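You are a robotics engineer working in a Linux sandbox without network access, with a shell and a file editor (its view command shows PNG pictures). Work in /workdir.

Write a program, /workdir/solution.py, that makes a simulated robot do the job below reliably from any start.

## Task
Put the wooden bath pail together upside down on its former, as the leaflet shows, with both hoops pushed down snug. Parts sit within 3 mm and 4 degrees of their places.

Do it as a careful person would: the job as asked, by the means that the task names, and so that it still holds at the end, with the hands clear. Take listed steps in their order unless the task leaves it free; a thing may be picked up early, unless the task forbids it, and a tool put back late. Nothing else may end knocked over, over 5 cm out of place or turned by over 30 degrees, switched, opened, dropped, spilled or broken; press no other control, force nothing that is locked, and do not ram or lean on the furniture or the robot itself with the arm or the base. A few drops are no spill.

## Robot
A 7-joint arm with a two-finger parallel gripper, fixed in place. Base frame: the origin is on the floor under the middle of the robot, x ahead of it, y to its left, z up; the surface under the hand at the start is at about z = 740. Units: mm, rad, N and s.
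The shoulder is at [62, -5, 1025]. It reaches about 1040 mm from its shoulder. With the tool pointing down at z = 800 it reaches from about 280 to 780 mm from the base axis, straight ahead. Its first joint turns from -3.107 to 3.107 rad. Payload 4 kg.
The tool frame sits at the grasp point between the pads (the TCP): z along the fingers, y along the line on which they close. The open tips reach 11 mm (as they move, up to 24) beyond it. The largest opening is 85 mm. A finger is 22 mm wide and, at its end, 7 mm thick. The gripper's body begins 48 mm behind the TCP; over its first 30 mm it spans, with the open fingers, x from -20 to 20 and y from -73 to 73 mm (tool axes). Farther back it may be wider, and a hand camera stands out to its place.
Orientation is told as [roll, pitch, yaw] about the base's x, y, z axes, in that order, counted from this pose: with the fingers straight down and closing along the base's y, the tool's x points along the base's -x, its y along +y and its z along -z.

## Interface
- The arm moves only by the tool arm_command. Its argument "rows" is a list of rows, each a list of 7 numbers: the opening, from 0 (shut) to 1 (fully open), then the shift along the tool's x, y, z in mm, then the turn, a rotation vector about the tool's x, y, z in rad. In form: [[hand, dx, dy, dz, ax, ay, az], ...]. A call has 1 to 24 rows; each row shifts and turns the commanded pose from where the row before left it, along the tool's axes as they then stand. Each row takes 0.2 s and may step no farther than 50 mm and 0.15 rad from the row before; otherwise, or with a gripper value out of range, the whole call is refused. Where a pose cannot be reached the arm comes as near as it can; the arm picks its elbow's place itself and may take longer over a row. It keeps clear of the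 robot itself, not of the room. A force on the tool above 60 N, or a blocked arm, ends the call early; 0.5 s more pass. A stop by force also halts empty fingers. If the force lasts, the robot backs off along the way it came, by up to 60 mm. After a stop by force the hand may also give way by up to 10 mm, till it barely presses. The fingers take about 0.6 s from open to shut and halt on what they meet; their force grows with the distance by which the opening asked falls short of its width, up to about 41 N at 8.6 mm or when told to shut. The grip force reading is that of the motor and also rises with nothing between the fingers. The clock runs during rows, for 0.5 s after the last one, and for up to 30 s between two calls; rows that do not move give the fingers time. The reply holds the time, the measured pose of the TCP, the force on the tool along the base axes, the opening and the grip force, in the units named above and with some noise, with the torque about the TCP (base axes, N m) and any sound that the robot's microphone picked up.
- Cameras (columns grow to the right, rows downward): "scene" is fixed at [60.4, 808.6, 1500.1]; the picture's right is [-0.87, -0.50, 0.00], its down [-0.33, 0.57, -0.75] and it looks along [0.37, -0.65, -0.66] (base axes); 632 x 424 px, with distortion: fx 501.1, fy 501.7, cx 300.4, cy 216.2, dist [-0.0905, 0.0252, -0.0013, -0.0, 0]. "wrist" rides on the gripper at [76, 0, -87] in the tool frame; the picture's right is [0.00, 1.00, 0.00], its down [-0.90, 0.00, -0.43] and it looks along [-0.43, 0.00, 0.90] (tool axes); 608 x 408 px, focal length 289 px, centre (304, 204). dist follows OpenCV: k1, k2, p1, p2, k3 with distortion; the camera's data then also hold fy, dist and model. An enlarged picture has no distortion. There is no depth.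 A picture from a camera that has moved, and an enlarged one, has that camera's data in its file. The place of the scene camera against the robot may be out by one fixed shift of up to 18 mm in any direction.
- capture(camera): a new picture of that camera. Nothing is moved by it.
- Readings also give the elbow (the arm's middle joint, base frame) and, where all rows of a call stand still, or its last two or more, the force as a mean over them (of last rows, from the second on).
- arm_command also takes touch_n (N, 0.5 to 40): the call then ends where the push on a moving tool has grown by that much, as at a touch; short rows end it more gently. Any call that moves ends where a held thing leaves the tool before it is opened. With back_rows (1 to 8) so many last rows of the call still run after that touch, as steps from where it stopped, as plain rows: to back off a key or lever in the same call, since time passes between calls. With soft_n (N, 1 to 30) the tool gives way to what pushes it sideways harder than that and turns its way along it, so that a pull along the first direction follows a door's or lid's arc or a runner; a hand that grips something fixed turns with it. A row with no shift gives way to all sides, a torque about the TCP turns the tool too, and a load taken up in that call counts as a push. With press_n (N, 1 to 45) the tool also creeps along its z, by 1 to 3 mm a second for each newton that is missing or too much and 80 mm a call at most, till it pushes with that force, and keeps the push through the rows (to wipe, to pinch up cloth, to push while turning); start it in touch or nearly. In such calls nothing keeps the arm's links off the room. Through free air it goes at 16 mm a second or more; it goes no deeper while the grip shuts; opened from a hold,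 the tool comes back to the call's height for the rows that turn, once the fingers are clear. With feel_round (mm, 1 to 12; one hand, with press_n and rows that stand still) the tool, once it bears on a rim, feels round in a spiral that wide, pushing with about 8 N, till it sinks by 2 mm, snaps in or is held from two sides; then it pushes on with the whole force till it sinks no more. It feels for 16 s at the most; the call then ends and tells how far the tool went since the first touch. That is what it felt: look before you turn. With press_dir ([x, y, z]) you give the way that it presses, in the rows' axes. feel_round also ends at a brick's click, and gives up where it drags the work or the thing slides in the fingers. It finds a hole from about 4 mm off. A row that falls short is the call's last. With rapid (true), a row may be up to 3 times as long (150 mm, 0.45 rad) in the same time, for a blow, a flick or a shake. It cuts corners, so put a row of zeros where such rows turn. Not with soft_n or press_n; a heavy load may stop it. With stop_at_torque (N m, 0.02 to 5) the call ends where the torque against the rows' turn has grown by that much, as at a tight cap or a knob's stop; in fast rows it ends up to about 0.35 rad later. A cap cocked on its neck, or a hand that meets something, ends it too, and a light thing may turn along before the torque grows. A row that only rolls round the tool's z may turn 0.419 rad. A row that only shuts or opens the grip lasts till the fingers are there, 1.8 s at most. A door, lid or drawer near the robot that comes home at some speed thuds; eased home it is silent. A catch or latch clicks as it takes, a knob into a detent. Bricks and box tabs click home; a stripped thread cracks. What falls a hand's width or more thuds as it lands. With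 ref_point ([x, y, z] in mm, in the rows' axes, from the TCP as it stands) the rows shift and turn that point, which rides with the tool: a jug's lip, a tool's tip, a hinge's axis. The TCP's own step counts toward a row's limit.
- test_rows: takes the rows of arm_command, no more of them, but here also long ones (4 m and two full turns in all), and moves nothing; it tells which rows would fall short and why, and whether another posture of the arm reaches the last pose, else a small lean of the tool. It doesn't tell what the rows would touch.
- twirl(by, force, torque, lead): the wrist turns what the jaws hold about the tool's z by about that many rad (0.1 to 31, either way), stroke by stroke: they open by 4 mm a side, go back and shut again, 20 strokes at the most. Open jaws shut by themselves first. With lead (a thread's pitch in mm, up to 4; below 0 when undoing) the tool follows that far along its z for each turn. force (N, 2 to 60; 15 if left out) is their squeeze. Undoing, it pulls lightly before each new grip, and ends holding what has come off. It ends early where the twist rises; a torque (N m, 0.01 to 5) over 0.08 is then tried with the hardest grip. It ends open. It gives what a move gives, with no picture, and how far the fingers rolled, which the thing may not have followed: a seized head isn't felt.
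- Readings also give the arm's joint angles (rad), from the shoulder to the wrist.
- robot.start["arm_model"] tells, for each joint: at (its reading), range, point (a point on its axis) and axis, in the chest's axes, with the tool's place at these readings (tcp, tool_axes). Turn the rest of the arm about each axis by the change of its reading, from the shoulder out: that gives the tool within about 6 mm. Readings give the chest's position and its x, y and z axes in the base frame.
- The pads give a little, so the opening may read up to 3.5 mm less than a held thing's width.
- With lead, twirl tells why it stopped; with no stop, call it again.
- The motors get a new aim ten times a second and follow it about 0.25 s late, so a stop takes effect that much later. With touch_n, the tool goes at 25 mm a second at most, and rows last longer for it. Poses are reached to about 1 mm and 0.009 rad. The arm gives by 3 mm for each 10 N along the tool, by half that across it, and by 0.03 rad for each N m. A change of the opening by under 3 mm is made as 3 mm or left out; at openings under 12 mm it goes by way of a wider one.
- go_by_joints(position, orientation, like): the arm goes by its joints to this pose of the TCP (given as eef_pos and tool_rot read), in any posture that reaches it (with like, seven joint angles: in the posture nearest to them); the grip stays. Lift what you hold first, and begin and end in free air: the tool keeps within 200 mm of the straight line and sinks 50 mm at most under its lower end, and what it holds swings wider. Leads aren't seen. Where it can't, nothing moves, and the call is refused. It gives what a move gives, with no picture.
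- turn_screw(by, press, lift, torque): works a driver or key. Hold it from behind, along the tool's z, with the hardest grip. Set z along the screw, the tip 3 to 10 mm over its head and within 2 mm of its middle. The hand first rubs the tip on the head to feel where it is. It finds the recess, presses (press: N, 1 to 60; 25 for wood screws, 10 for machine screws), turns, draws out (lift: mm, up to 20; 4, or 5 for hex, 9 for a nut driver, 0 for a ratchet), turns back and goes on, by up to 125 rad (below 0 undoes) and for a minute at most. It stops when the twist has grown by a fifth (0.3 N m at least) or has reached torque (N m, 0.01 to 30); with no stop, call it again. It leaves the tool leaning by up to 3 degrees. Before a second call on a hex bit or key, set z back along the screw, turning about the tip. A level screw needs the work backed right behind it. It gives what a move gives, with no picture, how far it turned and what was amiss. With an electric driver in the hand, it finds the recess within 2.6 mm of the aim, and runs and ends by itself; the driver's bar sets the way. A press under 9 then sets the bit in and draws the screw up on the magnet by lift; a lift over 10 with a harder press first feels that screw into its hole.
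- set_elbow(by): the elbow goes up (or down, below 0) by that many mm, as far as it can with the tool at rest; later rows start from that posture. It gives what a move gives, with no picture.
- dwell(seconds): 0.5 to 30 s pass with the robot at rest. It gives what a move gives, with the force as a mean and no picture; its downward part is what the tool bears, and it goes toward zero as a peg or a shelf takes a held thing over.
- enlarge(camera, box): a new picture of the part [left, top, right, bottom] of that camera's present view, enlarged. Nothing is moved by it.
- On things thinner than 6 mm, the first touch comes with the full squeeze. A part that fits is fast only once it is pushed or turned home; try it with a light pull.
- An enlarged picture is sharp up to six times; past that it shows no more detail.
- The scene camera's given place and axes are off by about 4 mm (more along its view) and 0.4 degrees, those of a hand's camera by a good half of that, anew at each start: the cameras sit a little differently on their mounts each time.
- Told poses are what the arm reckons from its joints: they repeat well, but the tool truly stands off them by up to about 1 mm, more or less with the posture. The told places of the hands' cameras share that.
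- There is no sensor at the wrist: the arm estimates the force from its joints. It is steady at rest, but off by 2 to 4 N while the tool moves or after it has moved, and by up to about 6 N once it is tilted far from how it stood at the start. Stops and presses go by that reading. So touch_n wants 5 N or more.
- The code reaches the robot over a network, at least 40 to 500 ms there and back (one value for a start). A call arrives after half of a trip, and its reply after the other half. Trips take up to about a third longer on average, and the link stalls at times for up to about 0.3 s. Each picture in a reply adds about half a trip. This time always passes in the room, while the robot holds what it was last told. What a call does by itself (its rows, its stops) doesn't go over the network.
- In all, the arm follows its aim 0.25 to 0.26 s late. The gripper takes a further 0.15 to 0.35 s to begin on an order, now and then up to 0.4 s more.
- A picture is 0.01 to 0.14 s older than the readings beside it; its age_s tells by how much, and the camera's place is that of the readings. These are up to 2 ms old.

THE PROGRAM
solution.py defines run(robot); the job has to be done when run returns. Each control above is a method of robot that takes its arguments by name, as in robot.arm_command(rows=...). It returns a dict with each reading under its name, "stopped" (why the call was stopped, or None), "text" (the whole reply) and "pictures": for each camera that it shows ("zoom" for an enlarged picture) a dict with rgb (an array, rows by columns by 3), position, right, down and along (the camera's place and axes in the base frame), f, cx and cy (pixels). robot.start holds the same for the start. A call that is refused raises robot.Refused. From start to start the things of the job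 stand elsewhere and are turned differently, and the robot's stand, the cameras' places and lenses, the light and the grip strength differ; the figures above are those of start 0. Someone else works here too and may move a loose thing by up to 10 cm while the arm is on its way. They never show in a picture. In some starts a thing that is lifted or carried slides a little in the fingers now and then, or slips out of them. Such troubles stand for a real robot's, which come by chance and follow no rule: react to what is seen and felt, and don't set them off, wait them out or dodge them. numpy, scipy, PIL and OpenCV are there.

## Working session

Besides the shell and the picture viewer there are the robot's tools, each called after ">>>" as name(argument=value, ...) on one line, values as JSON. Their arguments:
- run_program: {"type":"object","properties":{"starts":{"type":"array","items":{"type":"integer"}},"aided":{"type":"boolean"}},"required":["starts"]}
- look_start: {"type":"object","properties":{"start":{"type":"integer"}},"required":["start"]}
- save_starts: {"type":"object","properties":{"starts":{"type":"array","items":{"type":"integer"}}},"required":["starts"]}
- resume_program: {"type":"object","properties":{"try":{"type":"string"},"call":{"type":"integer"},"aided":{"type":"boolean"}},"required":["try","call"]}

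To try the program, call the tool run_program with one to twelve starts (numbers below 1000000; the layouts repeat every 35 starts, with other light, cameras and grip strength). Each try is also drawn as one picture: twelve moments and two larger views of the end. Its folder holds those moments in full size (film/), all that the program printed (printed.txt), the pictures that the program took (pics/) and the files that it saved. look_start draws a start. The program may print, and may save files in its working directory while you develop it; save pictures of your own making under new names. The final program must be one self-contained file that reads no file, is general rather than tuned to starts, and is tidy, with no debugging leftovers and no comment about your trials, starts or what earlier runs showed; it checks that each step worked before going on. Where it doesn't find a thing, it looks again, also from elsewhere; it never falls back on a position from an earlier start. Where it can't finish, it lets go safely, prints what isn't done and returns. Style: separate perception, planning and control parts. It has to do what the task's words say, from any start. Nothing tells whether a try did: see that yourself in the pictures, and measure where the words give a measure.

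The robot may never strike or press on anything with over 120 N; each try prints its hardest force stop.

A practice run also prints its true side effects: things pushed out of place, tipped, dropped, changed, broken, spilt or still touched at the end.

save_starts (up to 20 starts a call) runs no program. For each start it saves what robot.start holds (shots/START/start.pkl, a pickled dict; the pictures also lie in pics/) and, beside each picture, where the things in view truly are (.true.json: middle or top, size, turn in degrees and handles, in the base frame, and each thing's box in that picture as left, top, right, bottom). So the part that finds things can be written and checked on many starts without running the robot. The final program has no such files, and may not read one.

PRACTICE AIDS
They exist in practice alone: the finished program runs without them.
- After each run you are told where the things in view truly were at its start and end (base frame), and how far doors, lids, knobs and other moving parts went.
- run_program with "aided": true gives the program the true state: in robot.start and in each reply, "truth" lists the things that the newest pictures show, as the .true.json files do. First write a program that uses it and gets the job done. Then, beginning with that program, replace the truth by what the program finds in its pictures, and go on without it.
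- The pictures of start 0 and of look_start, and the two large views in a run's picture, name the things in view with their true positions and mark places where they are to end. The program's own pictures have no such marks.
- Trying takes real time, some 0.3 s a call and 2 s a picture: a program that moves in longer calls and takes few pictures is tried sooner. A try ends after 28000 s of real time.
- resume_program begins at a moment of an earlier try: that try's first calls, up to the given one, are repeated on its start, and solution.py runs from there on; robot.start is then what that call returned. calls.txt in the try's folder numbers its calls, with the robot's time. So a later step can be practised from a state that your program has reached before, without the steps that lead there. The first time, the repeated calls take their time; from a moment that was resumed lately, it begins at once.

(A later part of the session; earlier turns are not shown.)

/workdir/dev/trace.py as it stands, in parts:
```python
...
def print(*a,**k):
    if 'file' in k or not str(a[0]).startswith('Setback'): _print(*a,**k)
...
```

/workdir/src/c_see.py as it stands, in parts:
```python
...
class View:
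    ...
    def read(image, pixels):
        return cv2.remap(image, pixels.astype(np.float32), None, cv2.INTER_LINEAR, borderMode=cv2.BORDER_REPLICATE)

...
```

>>> run_program(starts=[2,5,7,9,10,11,13,17,20,21,32,33], aided=true)

```text
start 2: the program ran to its end; ended at 574 s after 316 calls; force stops 0; side effects: none; picture: runs/018_start2/film.png
truly, at the start (base frame, mm): pail former middle [469.0, 17.0, 789.0], turned -96.0 degrees; pail bottom middle [481.0, -232.0, 791.0], turned -87.0 degrees; pail stave middle [412.0, 444.0, 796.0], turned -176.0 degrees; pail stave middle [416.0, 381.0, 796.0], turned -176.0 degrees; pail stave middle [420.0, 318.0, 796.0], turned -176.0 degrees; pail stave middle [424.0, 255.0, 796.0], turned -176.0 degrees; pail stave middle [428.0, 193.0, 796.0], turned -176.0 degrees; pail stave middle [472.0, 448.0, 796.0], turned -176.0 degrees; pail stave middle [476.0, 385.0, 796.0], turned -176.0 degrees; pail stave middle [552.0, 416.0, 752.0], turned 31.0 degrees; pail stave middle [484.0, 259.0, 796.0], turned -176.0 degrees; pail stave middle [488.0, 196.0, 796.0], turned -176.0 degrees; thin copper hoop middle [624.0, 291.0, 752.0], turned -86.0 degrees; broad copper hoop middle [667.0, -328.0, 756.0], turned 142.0 degrees; stave rack middle [556.0, 327.0, 758.0], turned -86.0 degrees
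truly, at the end (base frame, mm): pail former middle [469.0, 17.0, 789.0], turned -96.0 degrees; pail bottom middle [481.0, -232.0, 791.0], turned -87.0 degrees; pail stave middle [413.0, 444.0, 796.0], turned -177.0 degrees; pail stave middle [416.0, 381.0, 796.0], turned -177.0 degrees; pail stave middle [420.0, 318.0, 796.0], turned -177.0 degrees; pail stave middle [424.0, 255.0, 796.0], turned -177.0 degrees; pail stave middle [428.0, 192.0, 796.0], turned -177.0 degrees; pail stave middle [472.0, 448.0, 796.0], turned -177.0 degrees; pail stave middle [478.0, 385.0, 796.0], turned -177.0 degrees; pail stave middle [563.0, 412.0, 752.0], turned 32.0 degrees; pail stave middle [484.0, 259.0, 796.0], turned -177.0 degrees; pail stave middle [488.0, 196.0, 796.0], turned -177.0 degrees; thin copper hoop middle [624.0, 291.0, 752.0], turned -87.0 degrees; broad copper hoop middle [667.0, -328.0, 756.0], turned 142.0 degrees; stave rack middle [556.0, 327.0, 758.0], turned -87.0 degrees
t 574 calls 316 pics 87 cpu 16

start 5: the program ran to its end; ended at 509 s after 279 calls; force stops 0; side effects: none; picture: runs/018_start5/film.png
truly, at the start (base frame, mm): pail former middle [566.0, -4.0, 789.0], turned -91.0 degrees; pail bottom middle [485.0, -218.0, 791.0], turned -91.0 degrees; pail stave middle [419.0, 436.0, 796.0], turned -180.0 degrees; pail stave middle [419.0, 373.0, 796.0], turned -180.0 degrees; pail stave middle [419.0, 310.0, 796.0], turned -180.0 degrees; pail stave middle [419.0, 247.0, 796.0], turned -180.0 degrees; pail stave middle [419.0, 184.0, 796.0], turned -180.0 degrees; pail stave middle [564.0, 434.0, 762.0], turned 114.0 degrees; pail stave middle [479.0, 373.0, 796.0], turned -180.0 degrees; pail stave middle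 [479.0, 310.0, 796.0], turned -180.0 degrees; pail stave middle [544.0, 402.0, 752.0], turned -119.0 degrees; pail stave middle [582.0, 187.0, 763.0], turned -112.0 degrees; thin copper hoop middle [621.0, 270.0, 752.0], turned -90.0 degrees; broad copper hoop middle [662.0, -364.0, 756.0], turned 16.0 degrees; hoop board middle [570.0, -265.0, 763.0], turned -91.0 degrees
truly, at the end (base frame, mm): pail former middle [566.0, -4.0, 789.0], turned -91.0 degrees; pail bottom middle [485.0, -218.0, 791.0], turned -91.0 degrees; pail stave middle [419.0, 436.0, 796.0], turned -180.0 degrees; pail stave middle [419.0, 373.0, 796.0], turned -180.0 degrees; pail stave middle [419.0, 310.0, 796.0], turned -180.0 degrees; pail stave middle [419.0, 247.0, 796.0], turned -180.0 degrees; pail stave middle [419.0, 184.0, 796.0], turned -180.0 degrees; pail stave middle [554.0, 430.0, 764.0], turned 154.0 degrees; pail stave middle [479.0, 373.0, 796.0], turned -180.0 degrees; pail stave middle [479.0, 310.0, 796.0], turned -180.0 degrees; pail stave middle [543.0, 409.0, 752.0], turned -117.0 degrees; pail stave middle [582.0, 187.0, 762.0], turned -113.0 degrees; thin copper hoop middle [623.0, 271.0, 752.0], turned -91.0 degrees; broad copper hoop middle [662.0, -364.0, 756.0], turned 16.0 degrees; stave rack middle [555.0, 310.0, 758.0], turned -90.0 degrees
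t 509 calls 279 pics 79 cpu 18

start 7: the program ran to its end; ended at 311 s after 148 calls; force stops 0; side effects: none; picture: runs/018_start7/film.png
truly, at the start (base frame, mm): pail former middle [542.0, 71.0, 789.0], turned -89.0 degrees; pail bottom middle [493.0, -171.0, 791.0], turned -96.0 degrees; pail stave middle [421.0, 490.0, 796.0], turned -178.0 degrees; pail stave middle [554.0, 470.0, 752.0], turned -152.0 degrees; pail stave middle [426.0, 364.0, 796.0], turned -178.0 degrees; pail stave middle [428.0, 301.0, 796.0], turned -178.0 degrees; pail stave middle [431.0, 238.0, 796.0], turned -178.0 degrees; pail stave middle [481.0, 492.0, 796.0], turned -178.0 degrees; pail stave middle [484.0, 429.0, 796.0], turned -178.0 degrees; pail stave middle [486.0, 366.0, 796.0], turned -178.0 degrees; pail stave middle [488.0, 303.0, 796.0], turned -178.0 degrees; pail stave middle [490.0, 240.0, 796.0], turned -178.0 degrees; thin copper hoop middle [629.0, 331.0, 752.0], turned -88.0 degrees; broad copper hoop middle [624.0, -314.0, 756.0], turned -16.0 degrees; stave rack middle [562.0, 369.0, 758.0], turned -88.0 degrees
truly, at the end (base frame, mm): pail former middle [542.0, 71.0, 789.0], turned -89.0 degrees; pail bottom middle [493.0, -171.0, 791.0], turned -96.0 degrees; pail stave middle [420.0, 489.0, 796.0], turned -178.0 degrees; pail stave middle [550.0, 477.0, 752.0], turned -152.0 degrees; pail stave middle [425.0, 364.0, 796.0], turned -178.0 degrees; pail stave middle [427.0, 301.0, 796.0], turned -178.0 degrees; pail stave middle [430.0, 238.0, 796.0], turned -178.0 degrees; pail stave middle [480.0, 492.0, 796.0], turned -178.0 degrees; pail stave middle [482.0, 429.0, 796.0], turned -178.0 degrees; pail stave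 middle [485.0, 366.0, 796.0], turned -178.0 degrees; pail stave middle [487.0, 303.0, 796.0], turned -178.0 degrees; pail stave middle [490.0, 240.0, 796.0], turned -178.0 degrees; thin copper hoop middle [628.0, 332.0, 752.0], turned -88.0 degrees; broad copper hoop middle [624.0, -314.0, 756.0], turned -16.0 degrees; stave rack middle [561.0, 369.0, 758.0], turned -88.0 degrees
t 310 calls 148 pics 46 cpu 13

start 9: the program ran to its end; ended at 732 s after 369 calls; force stops 0; side effects: none; picture: runs/018_start9/film.png
truly, at the start (base frame, mm): pail former middle [460.0, -41.0, 789.0], turned 101.0 degrees; pail bottom middle [434.0, -299.0, 791.0], turned -88.0 degrees; pail stave middle [347.0, 391.0, 796.0], turned -176.0 degrees; pail stave middle [506.0, 310.0, 760.0], turned 154.0 degrees; pail stave middle [358.0, 228.0, 796.0], turned -178.0 degrees; pail stave middle [500.0, 405.0, 752.0], turned 114.0 degrees; pail stave middle [365.0, 140.0, 796.0], turned -176.0 degrees; pail stave middle [407.0, 395.0, 796.0], turned -176.0 degrees; pail stave middle [412.0, 333.0, 796.0], turned -176.0 degrees; pail stave middle [416.0, 270.0, 796.0], turned -176.0 degrees; pail stave middle [479.0, 203.0, 752.0], turned -94.0 degrees; pail stave middle [425.0, 144.0, 796.0], turned -176.0 degrees; thin copper hoop middle [606.0, 259.0, 752.0], turned 8.0 degrees; broad copper hoop middle [584.0, -316.0, 756.0], turned -103.0 degrees; hoop board middle [520.0, -341.0, 763.0], turned -88.0 degrees
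truly, at the end (base frame, mm): pail former middle [460.0, -41.0, 789.0], turned 101.0 degrees; pail bottom middle [434.0, -299.0, 791.0], turned -88.0 degrees; pail stave middle [347.0, 391.0, 796.0], turned -176.0 degrees; pail stave middle [508.0, 306.0, 761.0], turned 167.0 degrees; pail stave middle [358.0, 228.0, 796.0], turned -178.0 degrees; pail stave middle [501.0, 408.0, 752.0], turned 114.0 degrees; pail stave middle [365.0, 140.0, 796.0], turned -176.0 degrees; pail stave middle [407.0, 396.0, 796.0], turned -176.0 degrees; pail stave middle [412.0, 333.0, 796.0], turned -176.0 degrees; pail stave middle [416.0, 270.0, 796.0], turned -176.0 degrees; pail stave middle [479.0, 204.0, 752.0], turned -94.0 degrees; pail stave middle [425.0, 144.0, 796.0], turned -176.0 degrees; thin copper hoop middle [604.0, 273.0, 752.0], turned 5.0 degrees; broad copper hoop middle [584.0, -316.0, 756.0], turned -103.0 degrees; stave rack middle [492.0, 275.0, 758.0], turned -86.0 degrees
t 731 calls 369 pics 108 cpu 16

start 10: the program ran to its end; ended at 46 s after 25 calls; force stops 0; side effects: none; picture: runs/018_start10/film.png
truly, at the start (base frame, mm): pail former middle [606.0, -49.0, 789.0], turned -93.0 degrees; pail bottom middle [536.0, -319.0, 791.0], turned -89.0 degrees; pail stave middle [471.0, 415.0, 796.0], turned 178.0 degrees; pail stave middle [468.0, 352.0, 796.0], turned 178.0 degrees; pail stave middle [466.0, 289.0, 796.0], turned 178.0 degrees; pail stave middle [463.0, 226.0, 796.0], turned 178.0 degrees; pail stave middle [650.0, 165.0, 753.0], turned -179.0 degrees; pail stave middle [531.0, 412.0, 796.0], turned 178.0 degrees; pail stave middle [528.0, 349.0, 796.0], turned 178.0 degrees; pail stave middle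 [526.0, 286.0, 796.0], turned 178.0 degrees; pail stave middle [523.0, 223.0, 796.0], turned 178.0 degrees; pail stave middle [610.0, 105.0, 754.0], turned -124.0 degrees; thin copper hoop middle [682.0, 342.0, 752.0], turned 170.0 degrees; broad copper hoop middle [725.0, -391.0, 756.0], turned -166.0 degrees; stave rack middle [602.0, 283.0, 758.0], turned -92.0 degrees
truly, at the end (base frame, mm): pail former middle [606.0, -49.0, 789.0], turned -93.0 degrees; pail bottom middle [536.0, -319.0, 791.0], turned -89.0 degrees; pail stave middle [471.0, 415.0, 796.0], turned 178.0 degrees; pail stave middle [468.0, 352.0, 796.0], turned 178.0 degrees; pail stave middle [466.0, 289.0, 796.0], turned 178.0 degrees; pail stave middle [463.0, 226.0, 796.0], turned 178.0 degrees; pail stave middle [650.0, 165.0, 753.0], turned -179.0 degrees; pail stave middle [531.0, 412.0, 796.0], turned 178.0 degrees; pail stave middle [528.0, 349.0, 796.0], turned 178.0 degrees; pail stave middle [526.0, 286.0, 796.0], turned 178.0 degrees; pail stave middle [523.0, 223.0, 796.0], turned 178.0 degrees; pail stave middle [610.0, 105.0, 754.0], turned -124.0 degrees; thin copper hoop middle [682.0, 342.0, 752.0], turned 170.0 degrees; broad copper hoop middle [725.0, -391.0, 756.0], turned -166.0 degrees; stave rack middle [602.0, 283.0, 758.0], turned -92.0 degrees
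t 46 calls 25 pics 12 cpu 13

start 11: the program ran to its end; ended at 623 s after 318 calls; force stops 0; side effects: none; picture: runs/018_start11/film.png
truly, at the start (base frame, mm): pail former middle [626.0, 11.0, 789.0], turned -84.0 degrees; pail bottom middle [545.0, -257.0, 791.0], turned -82.0 degrees; pail stave middle [477.0, 452.0, 796.0], turned 177.0 degrees; pail stave middle [474.0, 389.0, 796.0], turned 177.0 degrees; pail stave middle [472.0, 326.0, 796.0], turned 177.0 degrees; pail stave middle [469.0, 263.0, 796.0], turned 177.0 degrees; pail stave middle [466.0, 200.0, 796.0], turned 177.0 degrees; pail stave middle [617.0, 424.0, 752.0], turned -5.0 degrees; pail stave middle [534.0, 386.0, 796.0], turned 177.0 degrees; pail stave middle [532.0, 323.0, 796.0], turned 177.0 degrees; pail stave middle [529.0, 260.0, 796.0], turned 177.0 degrees; pail stave middle [526.0, 197.0, 796.0], turned 177.0 degrees; thin copper hoop middle [663.0, 263.0, 752.0], turned -176.0 degrees; broad copper hoop middle [722.0, -250.0, 756.0], turned -163.0 degrees
truly, at the end (base frame, mm): pail former middle [626.0, 11.0, 789.0], turned -84.0 degrees; pail bottom middle [545.0, -257.0, 791.0], turned -82.0 degrees; pail stave middle [477.0, 452.0, 796.0], turned 177.0 degrees; pail stave middle [474.0, 389.0, 796.0], turned 177.0 degrees; pail stave middle [472.0, 326.0, 796.0], turned 177.0 degrees; pail stave middle [469.0, 263.0, 796.0], turned 177.0 degrees; pail stave middle [466.0, 200.0, 796.0], turned 177.0 degrees; pail stave middle [625.0, 418.0, 752.0], turned -8.0 degrees; pail stave middle [534.0, 386.0, 796.0], turned 177.0 degrees; pail stave middle [532.0, 323.0, 796.0], turned 177.0 degrees; pail stave middle [529.0, 260.0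, 796.0], turned 177.0 degrees; pail stave middle [526.0, 197.0, 796.0], turned 177.0 degrees; thin copper hoop middle [663.0, 262.0, 752.0], turned -176.0 degrees; broad copper hoop middle [722.0, -250.0, 756.0], turned -163.0 degrees; stave rack middle [608.0, 320.0, 758.0], turned -93.0 degrees
t 623 calls 318 pics 87 cpu 16

start 13: the program ran to its end; ended at 50 s after 25 calls; force stops 0; side effects: none; picture: runs/018_start13/film.png
truly, at the start (base frame, mm): pail former middle [582.0, -40.0, 789.0], turned -91.0 degrees; pail bottom middle [467.0, -311.0, 791.0], turned -91.0 degrees; pail stave middle [440.0, 398.0, 796.0], turned 179.0 degrees; pail stave middle [439.0, 335.0, 796.0], turned 179.0 degrees; pail stave middle [437.0, 272.0, 796.0], turned 179.0 degrees; pail stave middle [436.0, 209.0, 796.0], turned 179.0 degrees; pail stave middle [434.0, 146.0, 796.0], turned 179.0 degrees; pail stave middle [500.0, 397.0, 796.0], turned 179.0 degrees; pail stave middle [552.0, 377.0, 752.0], turned 90.0 degrees; pail stave middle [497.0, 271.0, 796.0], turned 179.0 degrees; pail stave middle [496.0, 208.0, 796.0], turned 179.0 degrees; pail stave middle [494.0, 145.0, 796.0], turned 179.0 degrees; thin copper hoop middle [638.0, 227.0, 752.0], turned -91.0 degrees; broad copper hoop middle [621.0, -360.0, 756.0], turned -38.0 degrees; hoop board middle [551.0, -357.0, 763.0], turned -91.0 degrees
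truly, at the end (base frame, mm): pail former middle [582.0, -40.0, 789.0], turned -91.0 degrees; pail bottom middle [467.0, -311.0, 791.0], turned -91.0 degrees; pail stave middle [440.0, 398.0, 796.0], turned 179.0 degrees; pail stave middle [439.0, 335.0, 796.0], turned 179.0 degrees; pail stave middle [437.0, 272.0, 796.0], turned 179.0 degrees; pail stave middle [436.0, 209.0, 796.0], turned 179.0 degrees; pail stave middle [434.0, 146.0, 796.0], turned 179.0 degrees; pail stave middle [500.0, 397.0, 796.0], turned 179.0 degrees; pail stave middle [552.0, 377.0, 752.0], turned 90.0 degrees; pail stave middle [497.0, 271.0, 796.0], turned 179.0 degrees; pail stave middle [496.0, 208.0, 796.0], turned 179.0 degrees; pail stave middle [494.0, 145.0, 796.0], turned 179.0 degrees; thin copper hoop middle [638.0, 227.0, 752.0], turned -91.0 degrees; broad copper hoop middle [621.0, -360.0, 756.0], turned -38.0 degrees; stave rack middle [573.0, 269.0, 758.0], turned -91.0 degrees
t 49 calls 25 pics 12 cpu 13

start 17: the program ran to its end; ended at 488 s after 219 calls; force stops 0; side effects: none; picture: runs/018_start17/film.png
truly, at the start (base frame, mm): pail former middle [570.0, -3.0, 789.0], turned -88.0 degrees; pail bottom middle [468.0, -249.0, 791.0], turned -95.0 degrees; pail stave middle [419.0, 436.0, 796.0], turned 180.0 degrees; pail stave middle [419.0, 373.0, 796.0], turned 180.0 degrees; pail stave middle [419.0, 310.0, 796.0], turned 180.0 degrees; pail stave middle [419.0, 247.0, 796.0], turned 180.0 degrees; pail stave middle [419.0, 184.0, 796.0], turned 180.0 degrees; pail stave middle [479.0, 436.0, 796.0], turned 180.0 degrees; pail stave middle [562.0, 416.0, 752.0], turned -76.0 degrees; pail stave middle [479.0, 310.0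, 796.0], turned 180.0 degrees; pail stave middle [479.0, 247.0, 796.0], turned 180.0 degrees; pail stave middle [479.0, 184.0, 796.0], turned 180.0 degrees; thin copper hoop middle [621.0, 270.0, 752.0], turned -90.0 degrees; broad copper hoop middle [657.0, -323.0, 756.0], turned -174.0 degrees; stave rack middle [555.0, 310.0, 758.0], turned -90.0 degrees
truly, at the end (base frame, mm): pail former middle [570.0, -3.0, 789.0], turned -88.0 degrees; pail bottom middle [468.0, -249.0, 791.0], turned -95.0 degrees; pail stave middle [419.0, 436.0, 796.0], turned -180.0 degrees; pail stave middle [419.0, 373.0, 796.0], turned -180.0 degrees; pail stave middle [419.0, 310.0, 796.0], turned -180.0 degrees; pail stave middle [419.0, 247.0, 796.0], turned -180.0 degrees; pail stave middle [419.0, 184.0, 796.0], turned -180.0 degrees; pail stave middle [479.0, 436.0, 796.0], turned -180.0 degrees; pail stave middle [552.0, 407.0, 752.0], turned -85.0 degrees; pail stave middle [479.0, 310.0, 796.0], turned -180.0 degrees; pail stave middle [479.0, 247.0, 796.0], turned -180.0 degrees; pail stave middle [479.0, 184.0, 796.0], turned -180.0 degrees; thin copper hoop middle [621.0, 270.0, 752.0], turned -90.0 degrees; broad copper hoop middle [657.0, -323.0, 756.0], turned -174.0 degrees; stave rack middle [555.0, 310.0, 758.0], turned -90.0 degrees
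t 487 calls 219 pics 64 cpu 17

start 20: the program ran to its end; ended at 634 s after 331 calls; force stops 0; side effects: none; picture: runs/018_start20/film.png
truly, at the start (base frame, mm): pail former middle [613.0, 62.0, 789.0], turned -81.0 degrees; pail bottom middle [544.0, -229.0, 791.0], turned -84.0 degrees; pail stave middle [612.0, 440.0, 752.0], turned 90.0 degrees; pail stave middle [493.0, 426.0, 796.0], turned 179.0 degrees; pail stave middle [492.0, 363.0, 796.0], turned 179.0 degrees; pail stave middle [491.0, 300.0, 796.0], turned 179.0 degrees; pail stave middle [434.0, 139.0, 746.0], turned 88.0 degrees; pail stave middle [590.0, 529.0, 768.0], turned 23.0 degrees; pail stave middle [553.0, 425.0, 796.0], turned 179.0 degrees; pail stave middle [552.0, 362.0, 796.0], turned 179.0 degrees; pail stave middle [551.0, 299.0, 796.0], turned 179.0 degrees; pail stave middle [551.0, 236.0, 796.0], turned 179.0 degrees; thin copper hoop middle [694.0, 320.0, 752.0], turned -91.0 degrees; broad copper hoop middle [696.0, -249.0, 756.0], turned 171.0 degrees
truly, at the end (base frame, mm): pail former middle [613.0, 62.0, 789.0], turned -81.0 degrees; pail bottom middle [544.0, -229.0, 791.0], turned -84.0 degrees; pail stave middle [612.0, 440.0, 752.0], turned 90.0 degrees; pail stave middle [493.0, 426.0, 796.0], turned 179.0 degrees; pail stave middle [492.0, 363.0, 796.0], turned 179.0 degrees; pail stave middle [491.0, 300.0, 796.0], turned 179.0 degrees; pail stave middle [424.0, 144.0, 746.0], turned 89.0 degrees; pail stave middle [590.0, 529.0, 768.0], turned 23.0 degrees; pail stave middle [553.0, 425.0, 796.0], turned 179.0 degrees; pail stave middle [552.0, 362.0, 796.0], turned 179.0 degrees; pail stave middle [551.0, 299.0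, 796.0], turned 179.0 degrees; pail stave middle [551.0, 236.0, 796.0], turned 179.0 degrees; thin copper hoop middle [694.0, 320.0, 752.0], turned -91.0 degrees; broad copper hoop middle [696.0, -249.0, 756.0], turned 171.0 degrees; stave rack middle [628.0, 361.0, 758.0], turned -91.0 degrees; hoop board middle [633.0, -265.0, 763.0], turned -84.0 degrees
t 634 calls 331 pics 94 cpu 22

start 21: the program ran to its end; ended at 750 s after 355 calls; force stops 0; side effects: none; picture: runs/018_start21/film.png
truly, at the start (base frame, mm): pail former middle [624.0, -40.0, 789.0], turned -94.0 degrees; pail bottom middle [508.0, -278.0, 791.0], turned -90.0 degrees; pail stave middle [474.0, 385.0, 796.0], turned -177.0 degrees; pail stave middle [478.0, 322.0, 796.0], turned -177.0 degrees; pail stave middle [482.0, 259.0, 796.0], turned -177.0 degrees; pail stave middle [485.0, 196.0, 796.0], turned -177.0 degrees; pail stave middle [441.0, 90.0, 756.0], turned -92.0 degrees; pail stave middle [534.0, 388.0, 796.0], turned -177.0 degrees; pail stave middle [613.0, 372.0, 752.0], turned 81.0 degrees; pail stave middle [541.0, 262.0, 796.0], turned -177.0 degrees; pail stave middle [545.0, 200.0, 796.0], turned -177.0 degrees; pail stave middle [549.0, 137.0, 796.0], turned -177.0 degrees; thin copper hoop middle [686.0, 230.0, 752.0], turned -87.0 degrees; broad copper hoop middle [704.0, -305.0, 756.0], turned 89.0 degrees; stave rack middle [617.0, 267.0, 758.0], turned -87.0 degrees
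truly, at the end (base frame, mm): pail former middle [624.0, -40.0, 789.0], turned -94.0 degrees; pail bottom middle [508.0, -278.0, 791.0], turned -90.0 degrees; pail stave middle [474.0, 385.0, 796.0], turned -177.0 degrees; pail stave middle [478.0, 322.0, 796.0], turned -177.0 degrees; pail stave middle [481.0, 259.0, 796.0], turned -177.0 degrees; pail stave middle [485.0, 196.0, 796.0], turned -177.0 degrees; pail stave middle [443.0, 90.0, 756.0], turned -97.0 degrees; pail stave middle [534.0, 388.0, 796.0], turned -177.0 degrees; pail stave middle [613.0, 375.0, 752.0], turned 84.0 degrees; pail stave middle [541.0, 263.0, 796.0], turned -177.0 degrees; pail stave middle [545.0, 200.0, 796.0], turned -177.0 degrees; pail stave middle [548.0, 137.0, 796.0], turned -177.0 degrees; thin copper hoop middle [686.0, 231.0, 752.0], turned -87.0 degrees; broad copper hoop middle [704.0, -305.0, 756.0], turned 89.0 degrees; stave rack middle [617.0, 267.0, 758.0], turned -87.0 degrees
t 750 calls 355 pics 109 cpu 21

start 32: the program ran to its end; ended at 662 s after 309 calls; force stops 0; side effects: none; picture: runs/018_start32/film.png
truly, at the start (base frame, mm): pail former middle [550.0, -46.0, 789.0], turned -91.0 degrees; pail bottom middle [492.0, -272.0, 791.0], turned -95.0 degrees; pail stave middle [417.0, 384.0, 796.0], turned -180.0 degrees; pail stave middle [417.0, 321.0, 796.0], turned -180.0 degrees; pail stave middle [417.0, 258.0, 796.0], turned -180.0 degrees; pail stave middle [417.0, 195.0, 796.0], turned -180.0 degrees; pail stave middle [417.0, 132.0, 796.0], turned -180.0 degrees; pail stave middle [477.0, 384.0, 796.0], turned -180.0 degrees; pail stave middle [477.0, 321.0, 796.0], turned -180.0 degrees; pail stave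 middle [477.0, 258.0, 796.0], turned -180.0 degrees; pail stave middle [562.0, 351.0, 752.0], turned 98.0 degrees; pail stave middle [477.0, 132.0, 796.0], turned -180.0 degrees; thin copper hoop middle [619.0, 218.0, 752.0], turned -90.0 degrees; broad copper hoop middle [663.0, -382.0, 756.0], turned -16.0 degrees; stave rack middle [553.0, 258.0, 758.0], turned -90.0 degrees
truly, at the end (base frame, mm): pail former middle [550.0, -46.0, 789.0], turned -91.0 degrees; pail bottom middle [492.0, -272.0, 791.0], turned -95.0 degrees; pail stave middle [417.0, 384.0, 796.0], turned -180.0 degrees; pail stave middle [417.0, 321.0, 796.0], turned -180.0 degrees; pail stave middle [417.0, 258.0, 796.0], turned -180.0 degrees; pail stave middle [417.0, 195.0, 796.0], turned -180.0 degrees; pail stave middle [417.0, 132.0, 796.0], turned -180.0 degrees; pail stave middle [477.0, 384.0, 796.0], turned -180.0 degrees; pail stave middle [477.0, 321.0, 796.0], turned -180.0 degrees; pail stave middle [477.0, 258.0, 796.0], turned -180.0 degrees; pail stave middle [562.0, 358.0, 752.0], turned 101.0 degrees; pail stave middle [477.0, 132.0, 796.0], turned -180.0 degrees; thin copper hoop middle [619.0, 218.0, 752.0], turned -90.0 degrees; broad copper hoop middle [663.0, -382.0, 756.0], turned -16.0 degrees; stave rack middle [553.0, 258.0, 758.0], turned -90.0 degrees
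t 661 calls 309 pics 87 cpu 19

start 33: the program ran to its end; ended at 618 s after 326 calls; force stops 0; side effects: none; picture: runs/018_start33/film.png
truly, at the start (base frame, mm): pail former middle [480.0, 3.0, 789.0], turned -95.0 degrees; pail bottom middle [408.0, -234.0, 791.0], turned -91.0 degrees; pail stave middle [383.0, 444.0, 796.0], turned -178.0 degrees; pail stave middle [385.0, 382.0, 796.0], turned -178.0 degrees; pail stave middle [387.0, 319.0, 796.0], turned -178.0 degrees; pail stave middle [389.0, 256.0, 796.0], turned -178.0 degrees; pail stave middle [587.0, 417.0, 752.0], turned 152.0 degrees; pail stave middle [512.0, 348.0, 761.0], turned 134.0 degrees; pail stave middle [517.0, 394.0, 766.0], turned 105.0 degrees; pail stave middle [447.0, 321.0, 796.0], turned -178.0 degrees; pail stave middle [449.0, 258.0, 796.0], turned -178.0 degrees; pail stave middle [451.0, 195.0, 796.0], turned -178.0 degrees; thin copper hoop middle [590.0, 285.0, 752.0], turned -88.0 degrees; broad copper hoop middle [628.0, -306.0, 756.0], turned -80.0 degrees; stave rack middle [523.0, 323.0, 758.0], turned -88.0 degrees
truly, at the end (base frame, mm): pail former middle [480.0, 3.0, 789.0], turned -95.0 degrees; pail bottom middle [408.0, -234.0, 791.0], turned -91.0 degrees; pail stave middle [383.0, 444.0, 796.0], turned -178.0 degrees; pail stave middle [385.0, 382.0, 796.0], turned -178.0 degrees; pail stave middle [387.0, 319.0, 796.0], turned -178.0 degrees; pail stave middle [389.0, 256.0, 796.0], turned -178.0 degrees; pail stave middle [587.0, 417.0, 752.0], turned 152.0 degrees; pail stave middle [520.0, 343.0, 760.0], turned 126.0 degrees; pail stave middle [525.0, 401.0, 764.0], turned 128.0 degrees; pail stave middle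 [447.0, 320.0, 796.0], turned -178.0 degrees; pail stave middle [449.0, 258.0, 796.0], turned -178.0 degrees; pail stave middle [451.0, 195.0, 796.0], turned -178.0 degrees; thin copper hoop middle [591.0, 285.0, 752.0], turned -88.0 degrees; broad copper hoop middle [628.0, -306.0, 756.0], turned -80.0 degrees; stave rack middle [523.0, 323.0, 758.0], turned -88.0 degrees
t 618 calls 326 pics 90 cpu 17
```

```bash
cd /workdir && cat > dev/r7.py <<'E'
import glob,collections,numpy as np,sys
class np_:
    float64=float
R=[]
for f in sorted(glob.glob(f'runs/{sys.argv[1]}_*/res.txt')):
    for l in open(f):
        o=eval(l,{'np':np_}); o['st']=f.split('start')[1].split('/')[0]; R.append(o)
print(len(R))
G=collections.defaultdict(list)
for o in R: G[(o['up'],o['lean'],o['deep'],o['sq'])].append(o)
for k in sorted(G):
    L=G[k]; ok=[o for o in L if 'b' in o]
    dr=[round(float(np.linalg.norm(np.subtract(o['b']['v'],o['a']['v']))),1) for o in ok]
    print(k,len(L),'fail',[(o['st'],o['fail'][-12:],'a' in o,o.get('w0')) for o in L if 'fail' in o],'w0',[o['w0'] for o in ok],'dw',[round(o['b']['w']-o['w0'],1) for o in ok],'dt',[o['b']['dt'] for o in ok])
E
python3 dev/r7.py 018 | cut -c1-230; head -3 runs/018_start2/res.txt
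```

```text
160
(False, 0, 0.0, 2.0) 9 fail [] w0 [0.8, 0.6, 0.6, 0.3, 0.3, 0.8, 0.4, 0.4, 0.5] dw [0.0, 0.0, 0.0, 0.0, -1.7, 0.0, 0.0, 0.0, 0.0] dt [-1, 1, 0, 0, 1, 0, 0, 0, 3]
(False, 0, 0.0, 3.5) 5 fail [] w0 [0.8, 0.8, 0.3, 0.3, 0.8] dw [0.0, 0.0, -0.8, 0.0, 0.0] dt [-1, -1, 0, 2, 1]
(False, 0, 0.0, 9.0) 3 fail [('17', ' the fingers', False, -1.7)] w0 [0.6, 0.0] dw [0.0, 0.0] dt [2, 0]
(False, 0, 1.5, 2.0) 5 fail [] w0 [0.6, 0.8, 0.9, 0.4, 0.8] dw [0.0, 0.0, 0.0, 0.0, 0.0] dt [1, -1, -1, 0, 1]
(False, 0, 1.5, 3.5) 2 fail [] w0 [0.5, 0.8] dw [0.0, 0.0] dt [0, -1]
(False, 0, 1.5, 9.0) 4 fail [] w0 [0.6, 0.4, 0.8, 0.5] dw [0.0, 0.0, 0.0, 0.0] dt [1, 0, 0, 2]
(False, 8, 0.0, 2.0) 4 fail [('17', ' the fingers', True, -0.1)] w0 [-0.9, -0.5, 0.1] dw [-1.1, 0.0, 0.0] dt [0, 0, 0]
(False, 8, 0.0, 3.5) 3 fail [] w0 [0.1, -1.0, -0.1] dw [0.0, -0.3, -0.6] dt [-1, 3, 0]
(False, 8, 0.0, 9.0) 3 fail [] w0 [-0.4, 0.0, -0.8] dw [0.0, 0.0, -0.2] dt [1, 0, -1]
(False, 8, 1.5, 2.0) 4 fail [] w0 [0.1, -0.2, 0.0, 0.1] dw [0.0, 0.0, 0.0, 0.0] dt [-1, -1, 1, 0]
(False, 8, 1.5, 3.5) 6 fail [('21', ' the fingers', True, -0.3)] w0 [-0.6, 0.2, 0.1, 0.1, 0.2] dw [0.0, 0.0, 0.0, 0.0, -0.9] dt [0, 0, 0, 0, -9]
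(False, 8, 1.5, 9.0) 4 fail [('7', ' the fingers', True, 0.2)] w0 [0.1, 0.0, -2.2] dw [0.0, 0.0, 0.0] dt [0, 0, 0]
(False, 16, 0.0, 2.0) 3 fail [('11', ' the fingers', False, -0.6)] w0 [-0.3, -0.4] dw [0.0, 0.0] dt [0, 0]
(False, 16, 0.0, 3.5) 3 fail [('11', ' the fingers', False, 0.5)] w0 [-0.5, -0.4] dw [0.0, 0.0] dt [0, 0]
(False, 16, 0.0, 9.0) 3 fail [('11', ' the fingers', False, -3.4), ('2', ' the fingers', False, -2.4)] w0 [-2.8] dw [0.0] dt [0]
(False, 16, 1.5, 2.0) 3 fail [('32', ' the fingers', False, -0.3)] w0 [-0.1, -0.4] dw [0.0, 0.0] dt [0, 0]
(False, 16, 1.5, 3.5) 8 fail [] w0 [-0.1, -0.1, -0.1, -0.5, -0.2, -0.5, -0.4, -0.4] dw [0.0, 0.0, 0.0, 0.0, 0.0, 0.0, 0.0, 0.0] dt [-1, 0, 0, -1, -1, 0, -1, 0]
(False, 16, 1.5, 9.0) 4 fail [('17', ' the fingers', False, -0.5), ('2', ' the fingers', False, -0.5), ('20', ' the fingers', False, -0.4)] w0 [-1.7] dw [-1.1] dt [-1]
(False, 24, 0.0, 2.0) 9 fail [('20', ' the fingers', False, -0.4), ('32', ' the fingers', False, -0.3), ('32', ' the fingers', False, -0.3)] w0 [-0.5, -0.1, -0.9, -0.4, -0.4, -0.3] dw [-1.3, 0.0, 0.0, 0.0, 0.0, 0.0] dt [-1, -1, 0,
(False, 24, 0.0, 3.5) 3 fail [] w0 [-0.9, -0.3, -0.4] dw [-0.3, 0.0, 0.0] dt [0, 0, 0]
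(False, 24, 0.0, 9.0) 2 fail [] w0 [-0.4, -0.4] dw [-0.4, 0.0] dt [0, 0]
(False, 24, 1.5, 2.0) 2 fail [] w0 [-0.1, -0.4] dw [0.0, 0.0] dt [-1, 0]
(False, 24, 1.5, 3.5) 2 fail [('32', ' the fingers', False, -0.3)] w0 [-0.4] dw [0.0] dt [1]
(False, 24, 1.5, 9.0) 8 fail [('32', ' the fingers', False, -1.3)] w0 [-0.1, -0.5, -0.9, -0.9, -0.3, -1.3, -0.4] dw [0.0, 0.0, -0.2, -0.2, -1.3, 0.0, 0.0] dt [0, 0, 0, 0, -1, 0, 0]
(False, 36, 0.0, 2.0) 2 fail [] w0 [-0.5, -0.3] dw [0.0, 0.0] dt [1, 0]
(False, 36, 0.0, 3.5) 1 fail [] w0 [-0.5] dw [0.0] dt [0]
(False, 36, 1.5, 2.0) 4 fail [('21', ' the fingers', False, -0.5)] w0 [-0.4, -0.4, -0.3] dw [0.0, 0.0, 0.0] dt [0, 1, 0]
(False, 36, 1.5, 3.5) 1 fail [] w0 [-0.5] dw [0.0] dt [1]
(False, 36, 1.5, 9.0) 1 fail [] w0 [-0.4] dw [0.0] dt [1]
(True, 0, 0.0, 2.0) 6 fail [] w0 [0.5, 0.5, 0.5, 0.5, 0.5, 0.3] dw [0.0, 0.0, 0.0, 0.0, 0.0, 0.0] dt [11, -2, 0, 0, 0, -1]
(True, 0, 0.0, 9.0) 2 fail [] w0 [0.6, 0.5] dw [0.0, 0.0] dt [7, -8]
(True, 0, 1.5, 2.0) 3 fail [] w0 [0.5, 0.5, 0.6] dw [0.0, 0.0, 0.0] dt [0, 5, 0]
(True, 0, 1.5, 9.0) 3 fail [] w0 [-0.7, -0.6, 0.5] dw [0.0, 0.0, 0.0] dt [-1, 0, 0]
(True, 8, 0.0, 2.0) 1 fail [] w0 [0.5] dw [0.0] dt [-1]
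(True, 8, 0.0, 3.5) 3 fail [('7', ' the fingers', True, 0.2)] w0 [0.5, 0.5, 0.2] dw [0.0, 0.0, -1.1] dt [-1, 1, 21]
(True, 8, 0.0, 9.0) 3 fail [] w0 [0.5, 0.5, 0.5] dw [-1.0, 0.0, 0.0] dt [-2, 0, 0]
(True, 8, 1.5, 2.0) 2 fail [('21', ' the fingers', False, -1.3), ('21', ' the fingers', False, 6.3)] w0 [] dw [] dt []
(True, 8, 1.5, 3.5) 1 fail [] w0 [0.5] dw [0.0] dt [-1]
(True, 8, 1.5, 9.0) 3 fail [] w0 [0.1, 0.5, 0.5] dw [0.0, 0.0, 0.0] dt [-1, 0, 0]
(True, 16, 0.0, 2.0) 4 fail [('5', ' the fingers', True, 0.5)] w0 [0.5, 0.5, 0.5] dw [0.0, 0.0, 0.0] dt [0, -1, 0]
(True, 16, 0.0, 3.5) 1 fail [] w0 [0.5] dw [0.0] dt [5]
(True, 16, 1.5, 2.0) 3 fail [] w0 [0.5, 0.5, 0.6] dw [0.0, 0.0, 0.0] dt [1, 0, 0]
(True, 16, 1.5, 9.0) 2 fail [] w0 [0.5, 0.5] dw [0.0, 0.0] dt [6, 0]
(True, 24, 0.0, 2.0) 2 fail [] w0 [0.6, 0.8] dw [0.0, 0.0] dt [0, 0]
(True, 24, 0.0, 9.0) 1 fail [] w0 [0.8] dw [0.0] dt [0]
(True, 24, 1.5, 2.0) 1 fail [] w0 [0.7] dw [0.0] dt [1]
(True, 24, 1.5, 3.5) 3 fail [] w0 [0.6, 0.6, 0.6] dw [0.0, 0.0, 0.0] dt [-1, 0, 0]
(True, 24, 1.5, 9.0) 1 fail [] w0 [0.8] dw [0.0] dt [-1]
(True, 36, 0.0, 2.0) 3 fail [] w0 [0.2, 0.2, 0.8] dw [0.0, 0.0, 0.0] dt [0, 1, 0]
(True, 36, 0.0, 3.5) 1 fail [] w0 [0.2] dw [-0.6] dt [0]
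{'lean': 16, 'sq': 9.0, 'deep': 0.0, 'up': False, 'spot': -18, 'w': np.float64(53.3), 'f0': 0.1, 'f1': 5.0, 'dz': 4.0, 'w0': np.float64(-2.4), 'gf': 34.2, 'fail': 'the stave slipped out of the fingers'}
{'lean': 8, 'sq': 3.5, 'deep': 1.5, 'up': False, 'spot': -6, 'w': np.float64(52.6), 'f0': 1.8, 'f1': 1.3, 'dz': -1.0, 'w0': np.float64(0.2), 'gf': 17.4, 'a': {'w': np.float64(0.2), 'e': [1.0, -0.3, -0.8], 'dt': 0, 'v': [0.0, -0.0, 0.0], 'r': [-0.0, -0.0, 0.1], 's': 0.95}, 'b': {'w': np.float64(0.2), 'e': [0.6, -0.4, -0.2], 'dt': 0, 'v': [-0.1, -0.0, -0.1], 'r': [-0.0, -0.0, 0.1], 's': 0.96}}
{'lean': 16, 'sq': 3.5, 'deep': 1.5, 'up': False, 'spot': -18, 'w': np.float64(53.3), 'f0': 1.7, 'f1': 1.4, 'dz': -0.9, 'w0': np.float64(-0.1), 'gf': 17.4, 'a': {'w': np.float64(-0.1), 'e': [-0.2, 0.2, -0.4], 'dt': -1, 'v': [0.1, -0.0, 0.1], 'r': [0.0, -0.0, -0.1], 's': 0.63}, 'b': {'w': np.float64(-0.1), 'e': [-0.1, 0.1, -0.3], 'dt': -1, 'v': [-0.5, -0.0, -0.2], 'r': [0.0, 0.0, -0.1], 's': 0.79}}
```

```bash
cd /workdir && cat > dev/r7b.py <<'E'
exec(open('dev/r7.py').read().split('G=')[0])
for o in R:
    if 'fail' in o or np.linalg.norm(o['b']['e'])>3.5 or abs(o['b']['dt'])>3: print(o['st'],'up' if o['up'] else 'ho',*[f"{k}{o.get(k)}" for k in ('lean','sq','deep','spot','w','f0','f1','dz','w0','gf')],'FAIL' if 'fail' in o else '',*[f"{k}:e{o[k]['e']} dt{o[k]['dt']} v{o[k]['v']} r{o[k]['r']} s{o[k]['s']}" for k in 'ab' if k in o and (k=='b' or 'b' not in o)])
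print(collections.Counter((o['st'],'fail' in o) for o in R))
print(sorted(collections.Counter((o['spot']//6*6,'fail' in o) for o in R if not o['up']).items()))
E
python3 dev/r7b.py 018 | cut -c1-220; grep -h -A1 "STOP" runs/018_start{32,11,20}/trace.txt | grep STOP | cut -c1-170
```

```text
160
11 ho lean16 sq3.5 deep0.0 spot6 w52.0 f0-1.2 f1-2.2 dz1.2 w00.5 gf2.8 FAIL
11 ho lean24 sq2.0 deep0.0 spot-6 w52.6 f0-1.0 f1-0.6 dz0.6 w0-0.5 gf16.5  b:e[-4.5, 1.4, 16.6] dt-1 v[-5.6, 0.2, 14.9] r[0.1, 3.4, -0.0] s0.85
11 ho lean16 sq9.0 deep0.0 spot6 w52.0 f00.0 f15.7 dz5.6 w0-3.4 gf18.2 FAIL
11 ho lean16 sq2.0 deep0.0 spot6 w52.0 f0-1.9 f1-1.6 dz0.4 w0-0.6 gf3.9 FAIL
11 ho lean8 sq2.0 deep0.0 spot6 w52.0 f0-0.3 f1-1.0 dz0.8 w0-0.9 gf3.2  b:e[-0.9, 0.5, 15.8] dt0 v[-0.8, 0.5, 12.1] r[0.3, 4.2, 2.0] s0.71
17 ho lean16 sq9.0 deep1.5 spot-18 w53.3 f0-0.4 f13.6 dz0.6 w0-0.5 gf19.9 FAIL
17 ho lean8 sq2.0 deep0.0 spot-6 w52.6 f0-0.5 f1-0.7 dz-0.1 w0-0.1 gf3.9 FAIL a:e[0.1, -0.2, -0.0] dt0 v[-0.3, 0.1, 1.9] r[-0.8, -0.3, -0.7] s0.85
17 ho lean0 sq3.5 deep0.0 spot-18 w53.3 f0-0.4 f1-0.4 dz1.8 w00.3 gf18.5  b:e[-0.6, 0.5, 4.0] dt0 v[1.3, 0.1, 1.3] r[1.4, 1.9, -2.1] s0.78
17 ho lean0 sq2.0 deep0.0 spot-18 w53.3 f0-0.6 f1-0.5 dz2.2 w00.3 gf2.2  b:e[-6.1, 3.1, 18.1] dt1 v[-6.0, 0.0, 16.3] r[1.0, 2.0, -1.0] s0.74
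17 ho lean0 sq9.0 deep0.0 spot-18 w53.3 f0-0.2 f13.0 dz5.2 w0-1.7 gf19.7 FAIL
2 ho lean16 sq9.0 deep0.0 spot-18 w53.3 f00.1 f15.0 dz4.0 w0-2.4 gf34.2 FAIL
2 ho lean16 sq9.0 deep0.0 spot-18 w53.3 f01.0 f15.4 dz5.1 w0-2.8 gf23.0  b:e[-0.9, 0.4, 5.5] dt0 v[-1.1, -0.2, 3.7] r[-0.2, -0.1, -0.2] s0.86
2 ho lean16 sq9.0 deep1.5 spot-6 w52.6 f01.4 f15.7 dz3.3 w0-1.7 gf30.4  b:e[-0.9, -0.3, 5.3] dt-1 v[-1.9, -0.1, 7.7] r[0.0, -2.3, -0.3] s0.87
2 ho lean16 sq9.0 deep1.5 spot-7 w52.6 f00.4 f11.0 dz-0.3 w0-0.5 gf36.8 FAIL
20 ho lean24 sq2.0 deep0.0 spot6 w52.0 f01.3 f11.4 dz0.1 w0-0.4 gf22.4 FAIL
20 ho lean16 sq9.0 deep1.5 spot6 w52.0 f0-0.8 f10.7 dz-0.1 w0-0.4 gf22.2 FAIL
21 up lean8 sq2.0 deep1.5 spot4 w50.5 f0-0.3 f12.8 dz-0.3 w0-1.3 gf10.6 FAIL
21 ho lean36 sq2.0 deep1.5 spot-5 w52.6 f0-2.4 f1-0.4 dz-0.3 w0-0.5 gf37.0 FAIL
21 ho lean8 sq3.5 deep1.5 spot30 w50.7 f00.0 f12.0 dz-0.2 w0-0.3 gf18.2 FAIL a:e[1.4, -0.1, -0.1] dt-1 v[0.2, -0.0, 0.5] r[-0.2, -0.2, -0.8] s0.89
21 up lean8 sq2.0 deep1.5 spot4 w50.6 f0-1.4 f1-3.0 dz-0.9 w06.3 gf2.5 FAIL
21 ho lean8 sq9.0 deep1.5 spot30 w50.7 f0-1.6 f17.0 dz4.2 w0-2.2 gf22.3  b:e[1.5, -0.2, 5.1] dt0 v[0.4, -0.0, 4.1] r[-0.2, 2.7, -0.0] s0.92
32 ho lean24 sq9.0 deep1.5 spot6 w52.0 f00.3 f12.5 dz1.8 w0-1.3 gf27.1 FAIL
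32 ho lean16 sq2.0 deep1.5 spot6 w52.0 f00.6 f11.4 dz0.0 w0-0.3 gf5.6 FAIL
32 ho lean24 sq3.5 deep1.5 spot6 w52.0 f00.3 f11.9 dz0.1 w0-0.3 gf16.6 FAIL
32 ho lean24 sq2.0 deep0.0 spot6 w52.0 f0-0.8 f11.2 dz0.2 w0-0.3 gf5.7 FAIL
32 ho lean24 sq2.0 deep0.0 spot6 w52.0 f01.3 f10.4 dz0.2 w0-0.3 gf4.0 FAIL
33 up lean0 sq2.0 deep0.0 spot5 w52.0 f00.7 f10.1 dz0.2 w00.5 gf20.2  b:e[0.6, -0.6, 5.9] dt11 v[0.7, 0.3, 6.5] r[-2.8, 10.5, -0.2] s0.66
5 up lean0 sq9.0 deep0.0 spot5 w51.9 f01.4 f12.0 dz0.4 w00.6 gf21.0  b:e[0.1, 0.5, -2.2] dt7 v[-0.6, -0.2, -1.3] r[-2.4, 7.0, 0.2] s0.82
5 up lean16 sq2.0 deep0.0 spot-10 w52.6 f00.1 f11.7 dz1.2 w00.5 gf16.3 FAIL a:e[0.3, -0.0, 0.4] dt0 v[-0.2, 0.1, 1.4] r[-0.2, 0.6, -0.0] s0.91
5 up lean0 sq2.0 deep1.5 spot5 w52.0 f00.7 f12.3 dz-0.1 w00.5 gf15.8  b:e[-1.6, 0.5, -2.2] dt5 v[-2.7, 0.2, -0.8] r[-3.5, 4.4, -1.0] s0.8
5 up lean0 sq9.0 deep0.0 spot-7 w52.6 f00.0 f10.5 dz0.4 w00.5 gf26.6  b:e[0.6, 0.3, -2.3] dt-8 v[-0.0, -0.1, -1.1] r[0.1, -7.8, -0.4] s0.76
5 up lean16 sq9.0 deep1.5 spot26 w50.7 f00.6 f11.3 dz-0.8 w00.5 gf22.3  b:e[1.2, 0.3, -1.8] dt6 v[1.3, 0.1, -1.4] r[-0.9, 5.3, 0.8] s0.9
5 up lean16 sq3.5 deep0.0 spot26 w50.7 f00.1 f1-0.9 dz-0.3 w00.5 gf15.9  b:e[1.1, 0.4, -2.0] dt5 v[0.7, -0.1, -1.1] r[-0.6, 5.2, 0.7] s0.92
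7 up lean8 sq3.5 deep0.0 spot-7 w51.7 f0-0.7 f1-0.6 dz0.3 w00.2 gf17.5 FAIL b:e[-0.2, -0.3, 6.3] dt21 v[-0.7, 0.4, 10.9] r[-0.1, 10.5, -0.8] s0.55
7 ho lean8 sq9.0 deep1.5 spot-6 w52.6 f0-1.0 f1-1.2 dz-1.1 w00.2 gf31.4 FAIL a:e[-0.4, 0.5, -1.2] dt0 v[-1.1, -0.3, 1.1] r[0.8, -0.7, -0.0] s0.91
7 ho lean8 sq3.5 deep1.5 spot-6 w52.6 f0-1.2 f1-0.8 dz-0.8 w00.2 gf17.3  b:e[1.5, 0.6, 1.6] dt-9 v[1.6, -0.9, 0.7] r[-1.7, 9.0, 1.8] s0.79
Counter({('33', False): 18, ('9', False): 18, ('2', False): 16, ('20', False): 16, ('11', False): 15, ('21', False): 14, ('5', False): 14, ('32', False): 13, ('17', False): 9, ('32', True): 5, ('7', False): 5, ('21', Tru
[((-18, False), 18), ((-18, True), 3), ((-12, False), 1), ((-12, True), 1), ((-6, False), 16), ((-6, True), 3), ((6, False), 55), ((6, True), 10), ((18, False), 1), ((30, False), 2), ((30, True), 1)]
113   STOP 53 arm_command stopped in row 3: the held thing left the tool; the commanded pose is  [568.5, 337.4, 787.8] [0.4, -1.0, -0.4] 42.8
277   STOP 130 arm_command stopped in row 5: the held thing left the tool; the commanded pose is  [571.5, 343.1, 769.5] [0.5, -0.4, 1.4] 51.7
280   STOP 131 arm_command stopped in row 3: the held thing left the tool; the commanded pose is  [571.0, 343.9, 785.7] [0.6, -1.2, 0.4] 59.7
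446   STOP 209 arm_command stopped in row 3: the held thing left the tool; the commanded pose is  [569.1, 341.8, 785.6] [0.1, -1.2, 0.1] 48.8
543   STOP 254 arm_command stopped in row 5: the held thing left the tool; the commanded pose is  [567.0, 342.3, 769.9] [1.1, 0.4, 1.2] 51.7
546   STOP 255 arm_command stopped in row 3: the held thing left the tool; the commanded pose is  [567.6, 341.4, 786.0] [1.2, -1.1, -0.4] 50.4
642   STOP 300 arm_command stopped in row 5: the held thing left the tool; the commanded pose is  [564.8, 340.8, 770.1] [1.4, -0.4, 0.4] 51.7
645   STOP 301 arm_command stopped in row 3: the held thing left the tool; the commanded pose is  [564.4, 342.8, 786.3] [1.2, -1.3, 0.7] 49.6
102   STOP 54 arm_command stopped in row 5: the held thing left the tool; the commanded pose is  [604.9, 426.5, 770.5] [-1.6, 0.3, -2.2] 52.5
229   STOP 118 arm_command stopped in row 5: the held thing left the tool; the commanded pose is  [614.6, 425.5, 770.3] [-0.5, 0.5, -0.6] 52.1
294   STOP 151 arm_command stopped in row 3: the held thing left the tool; the commanded pose is  [607.8, 425.8, 785.4] [-2.4, -0.4, -2.0] 39.9
539   STOP 277 arm_command stopped in row 5: the held thing left the tool; the commanded pose is  [610.3, 419.7, 769.7] [-0.9, -0.1, -1.6] 51.4
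542   STOP 278 arm_command stopped in row 3: the held thing left the tool; the commanded pose is  [610.6, 421.9, 785.6] [-1.7, -1.4, -2.5] 50.4
564   STOP 291 arm_command stopped in row 5: the held thing left the tool; the commanded pose is  [616.0, 420.2, 770.1] [-0.4, -1.0, -1.0] 51.1
303   STOP 158 arm_command stopped in row 3: the held thing left the tool; the commanded pose is  [429.2, 125.2, 780.1] [-0.8, 1.3, -1.5] 60.0
```

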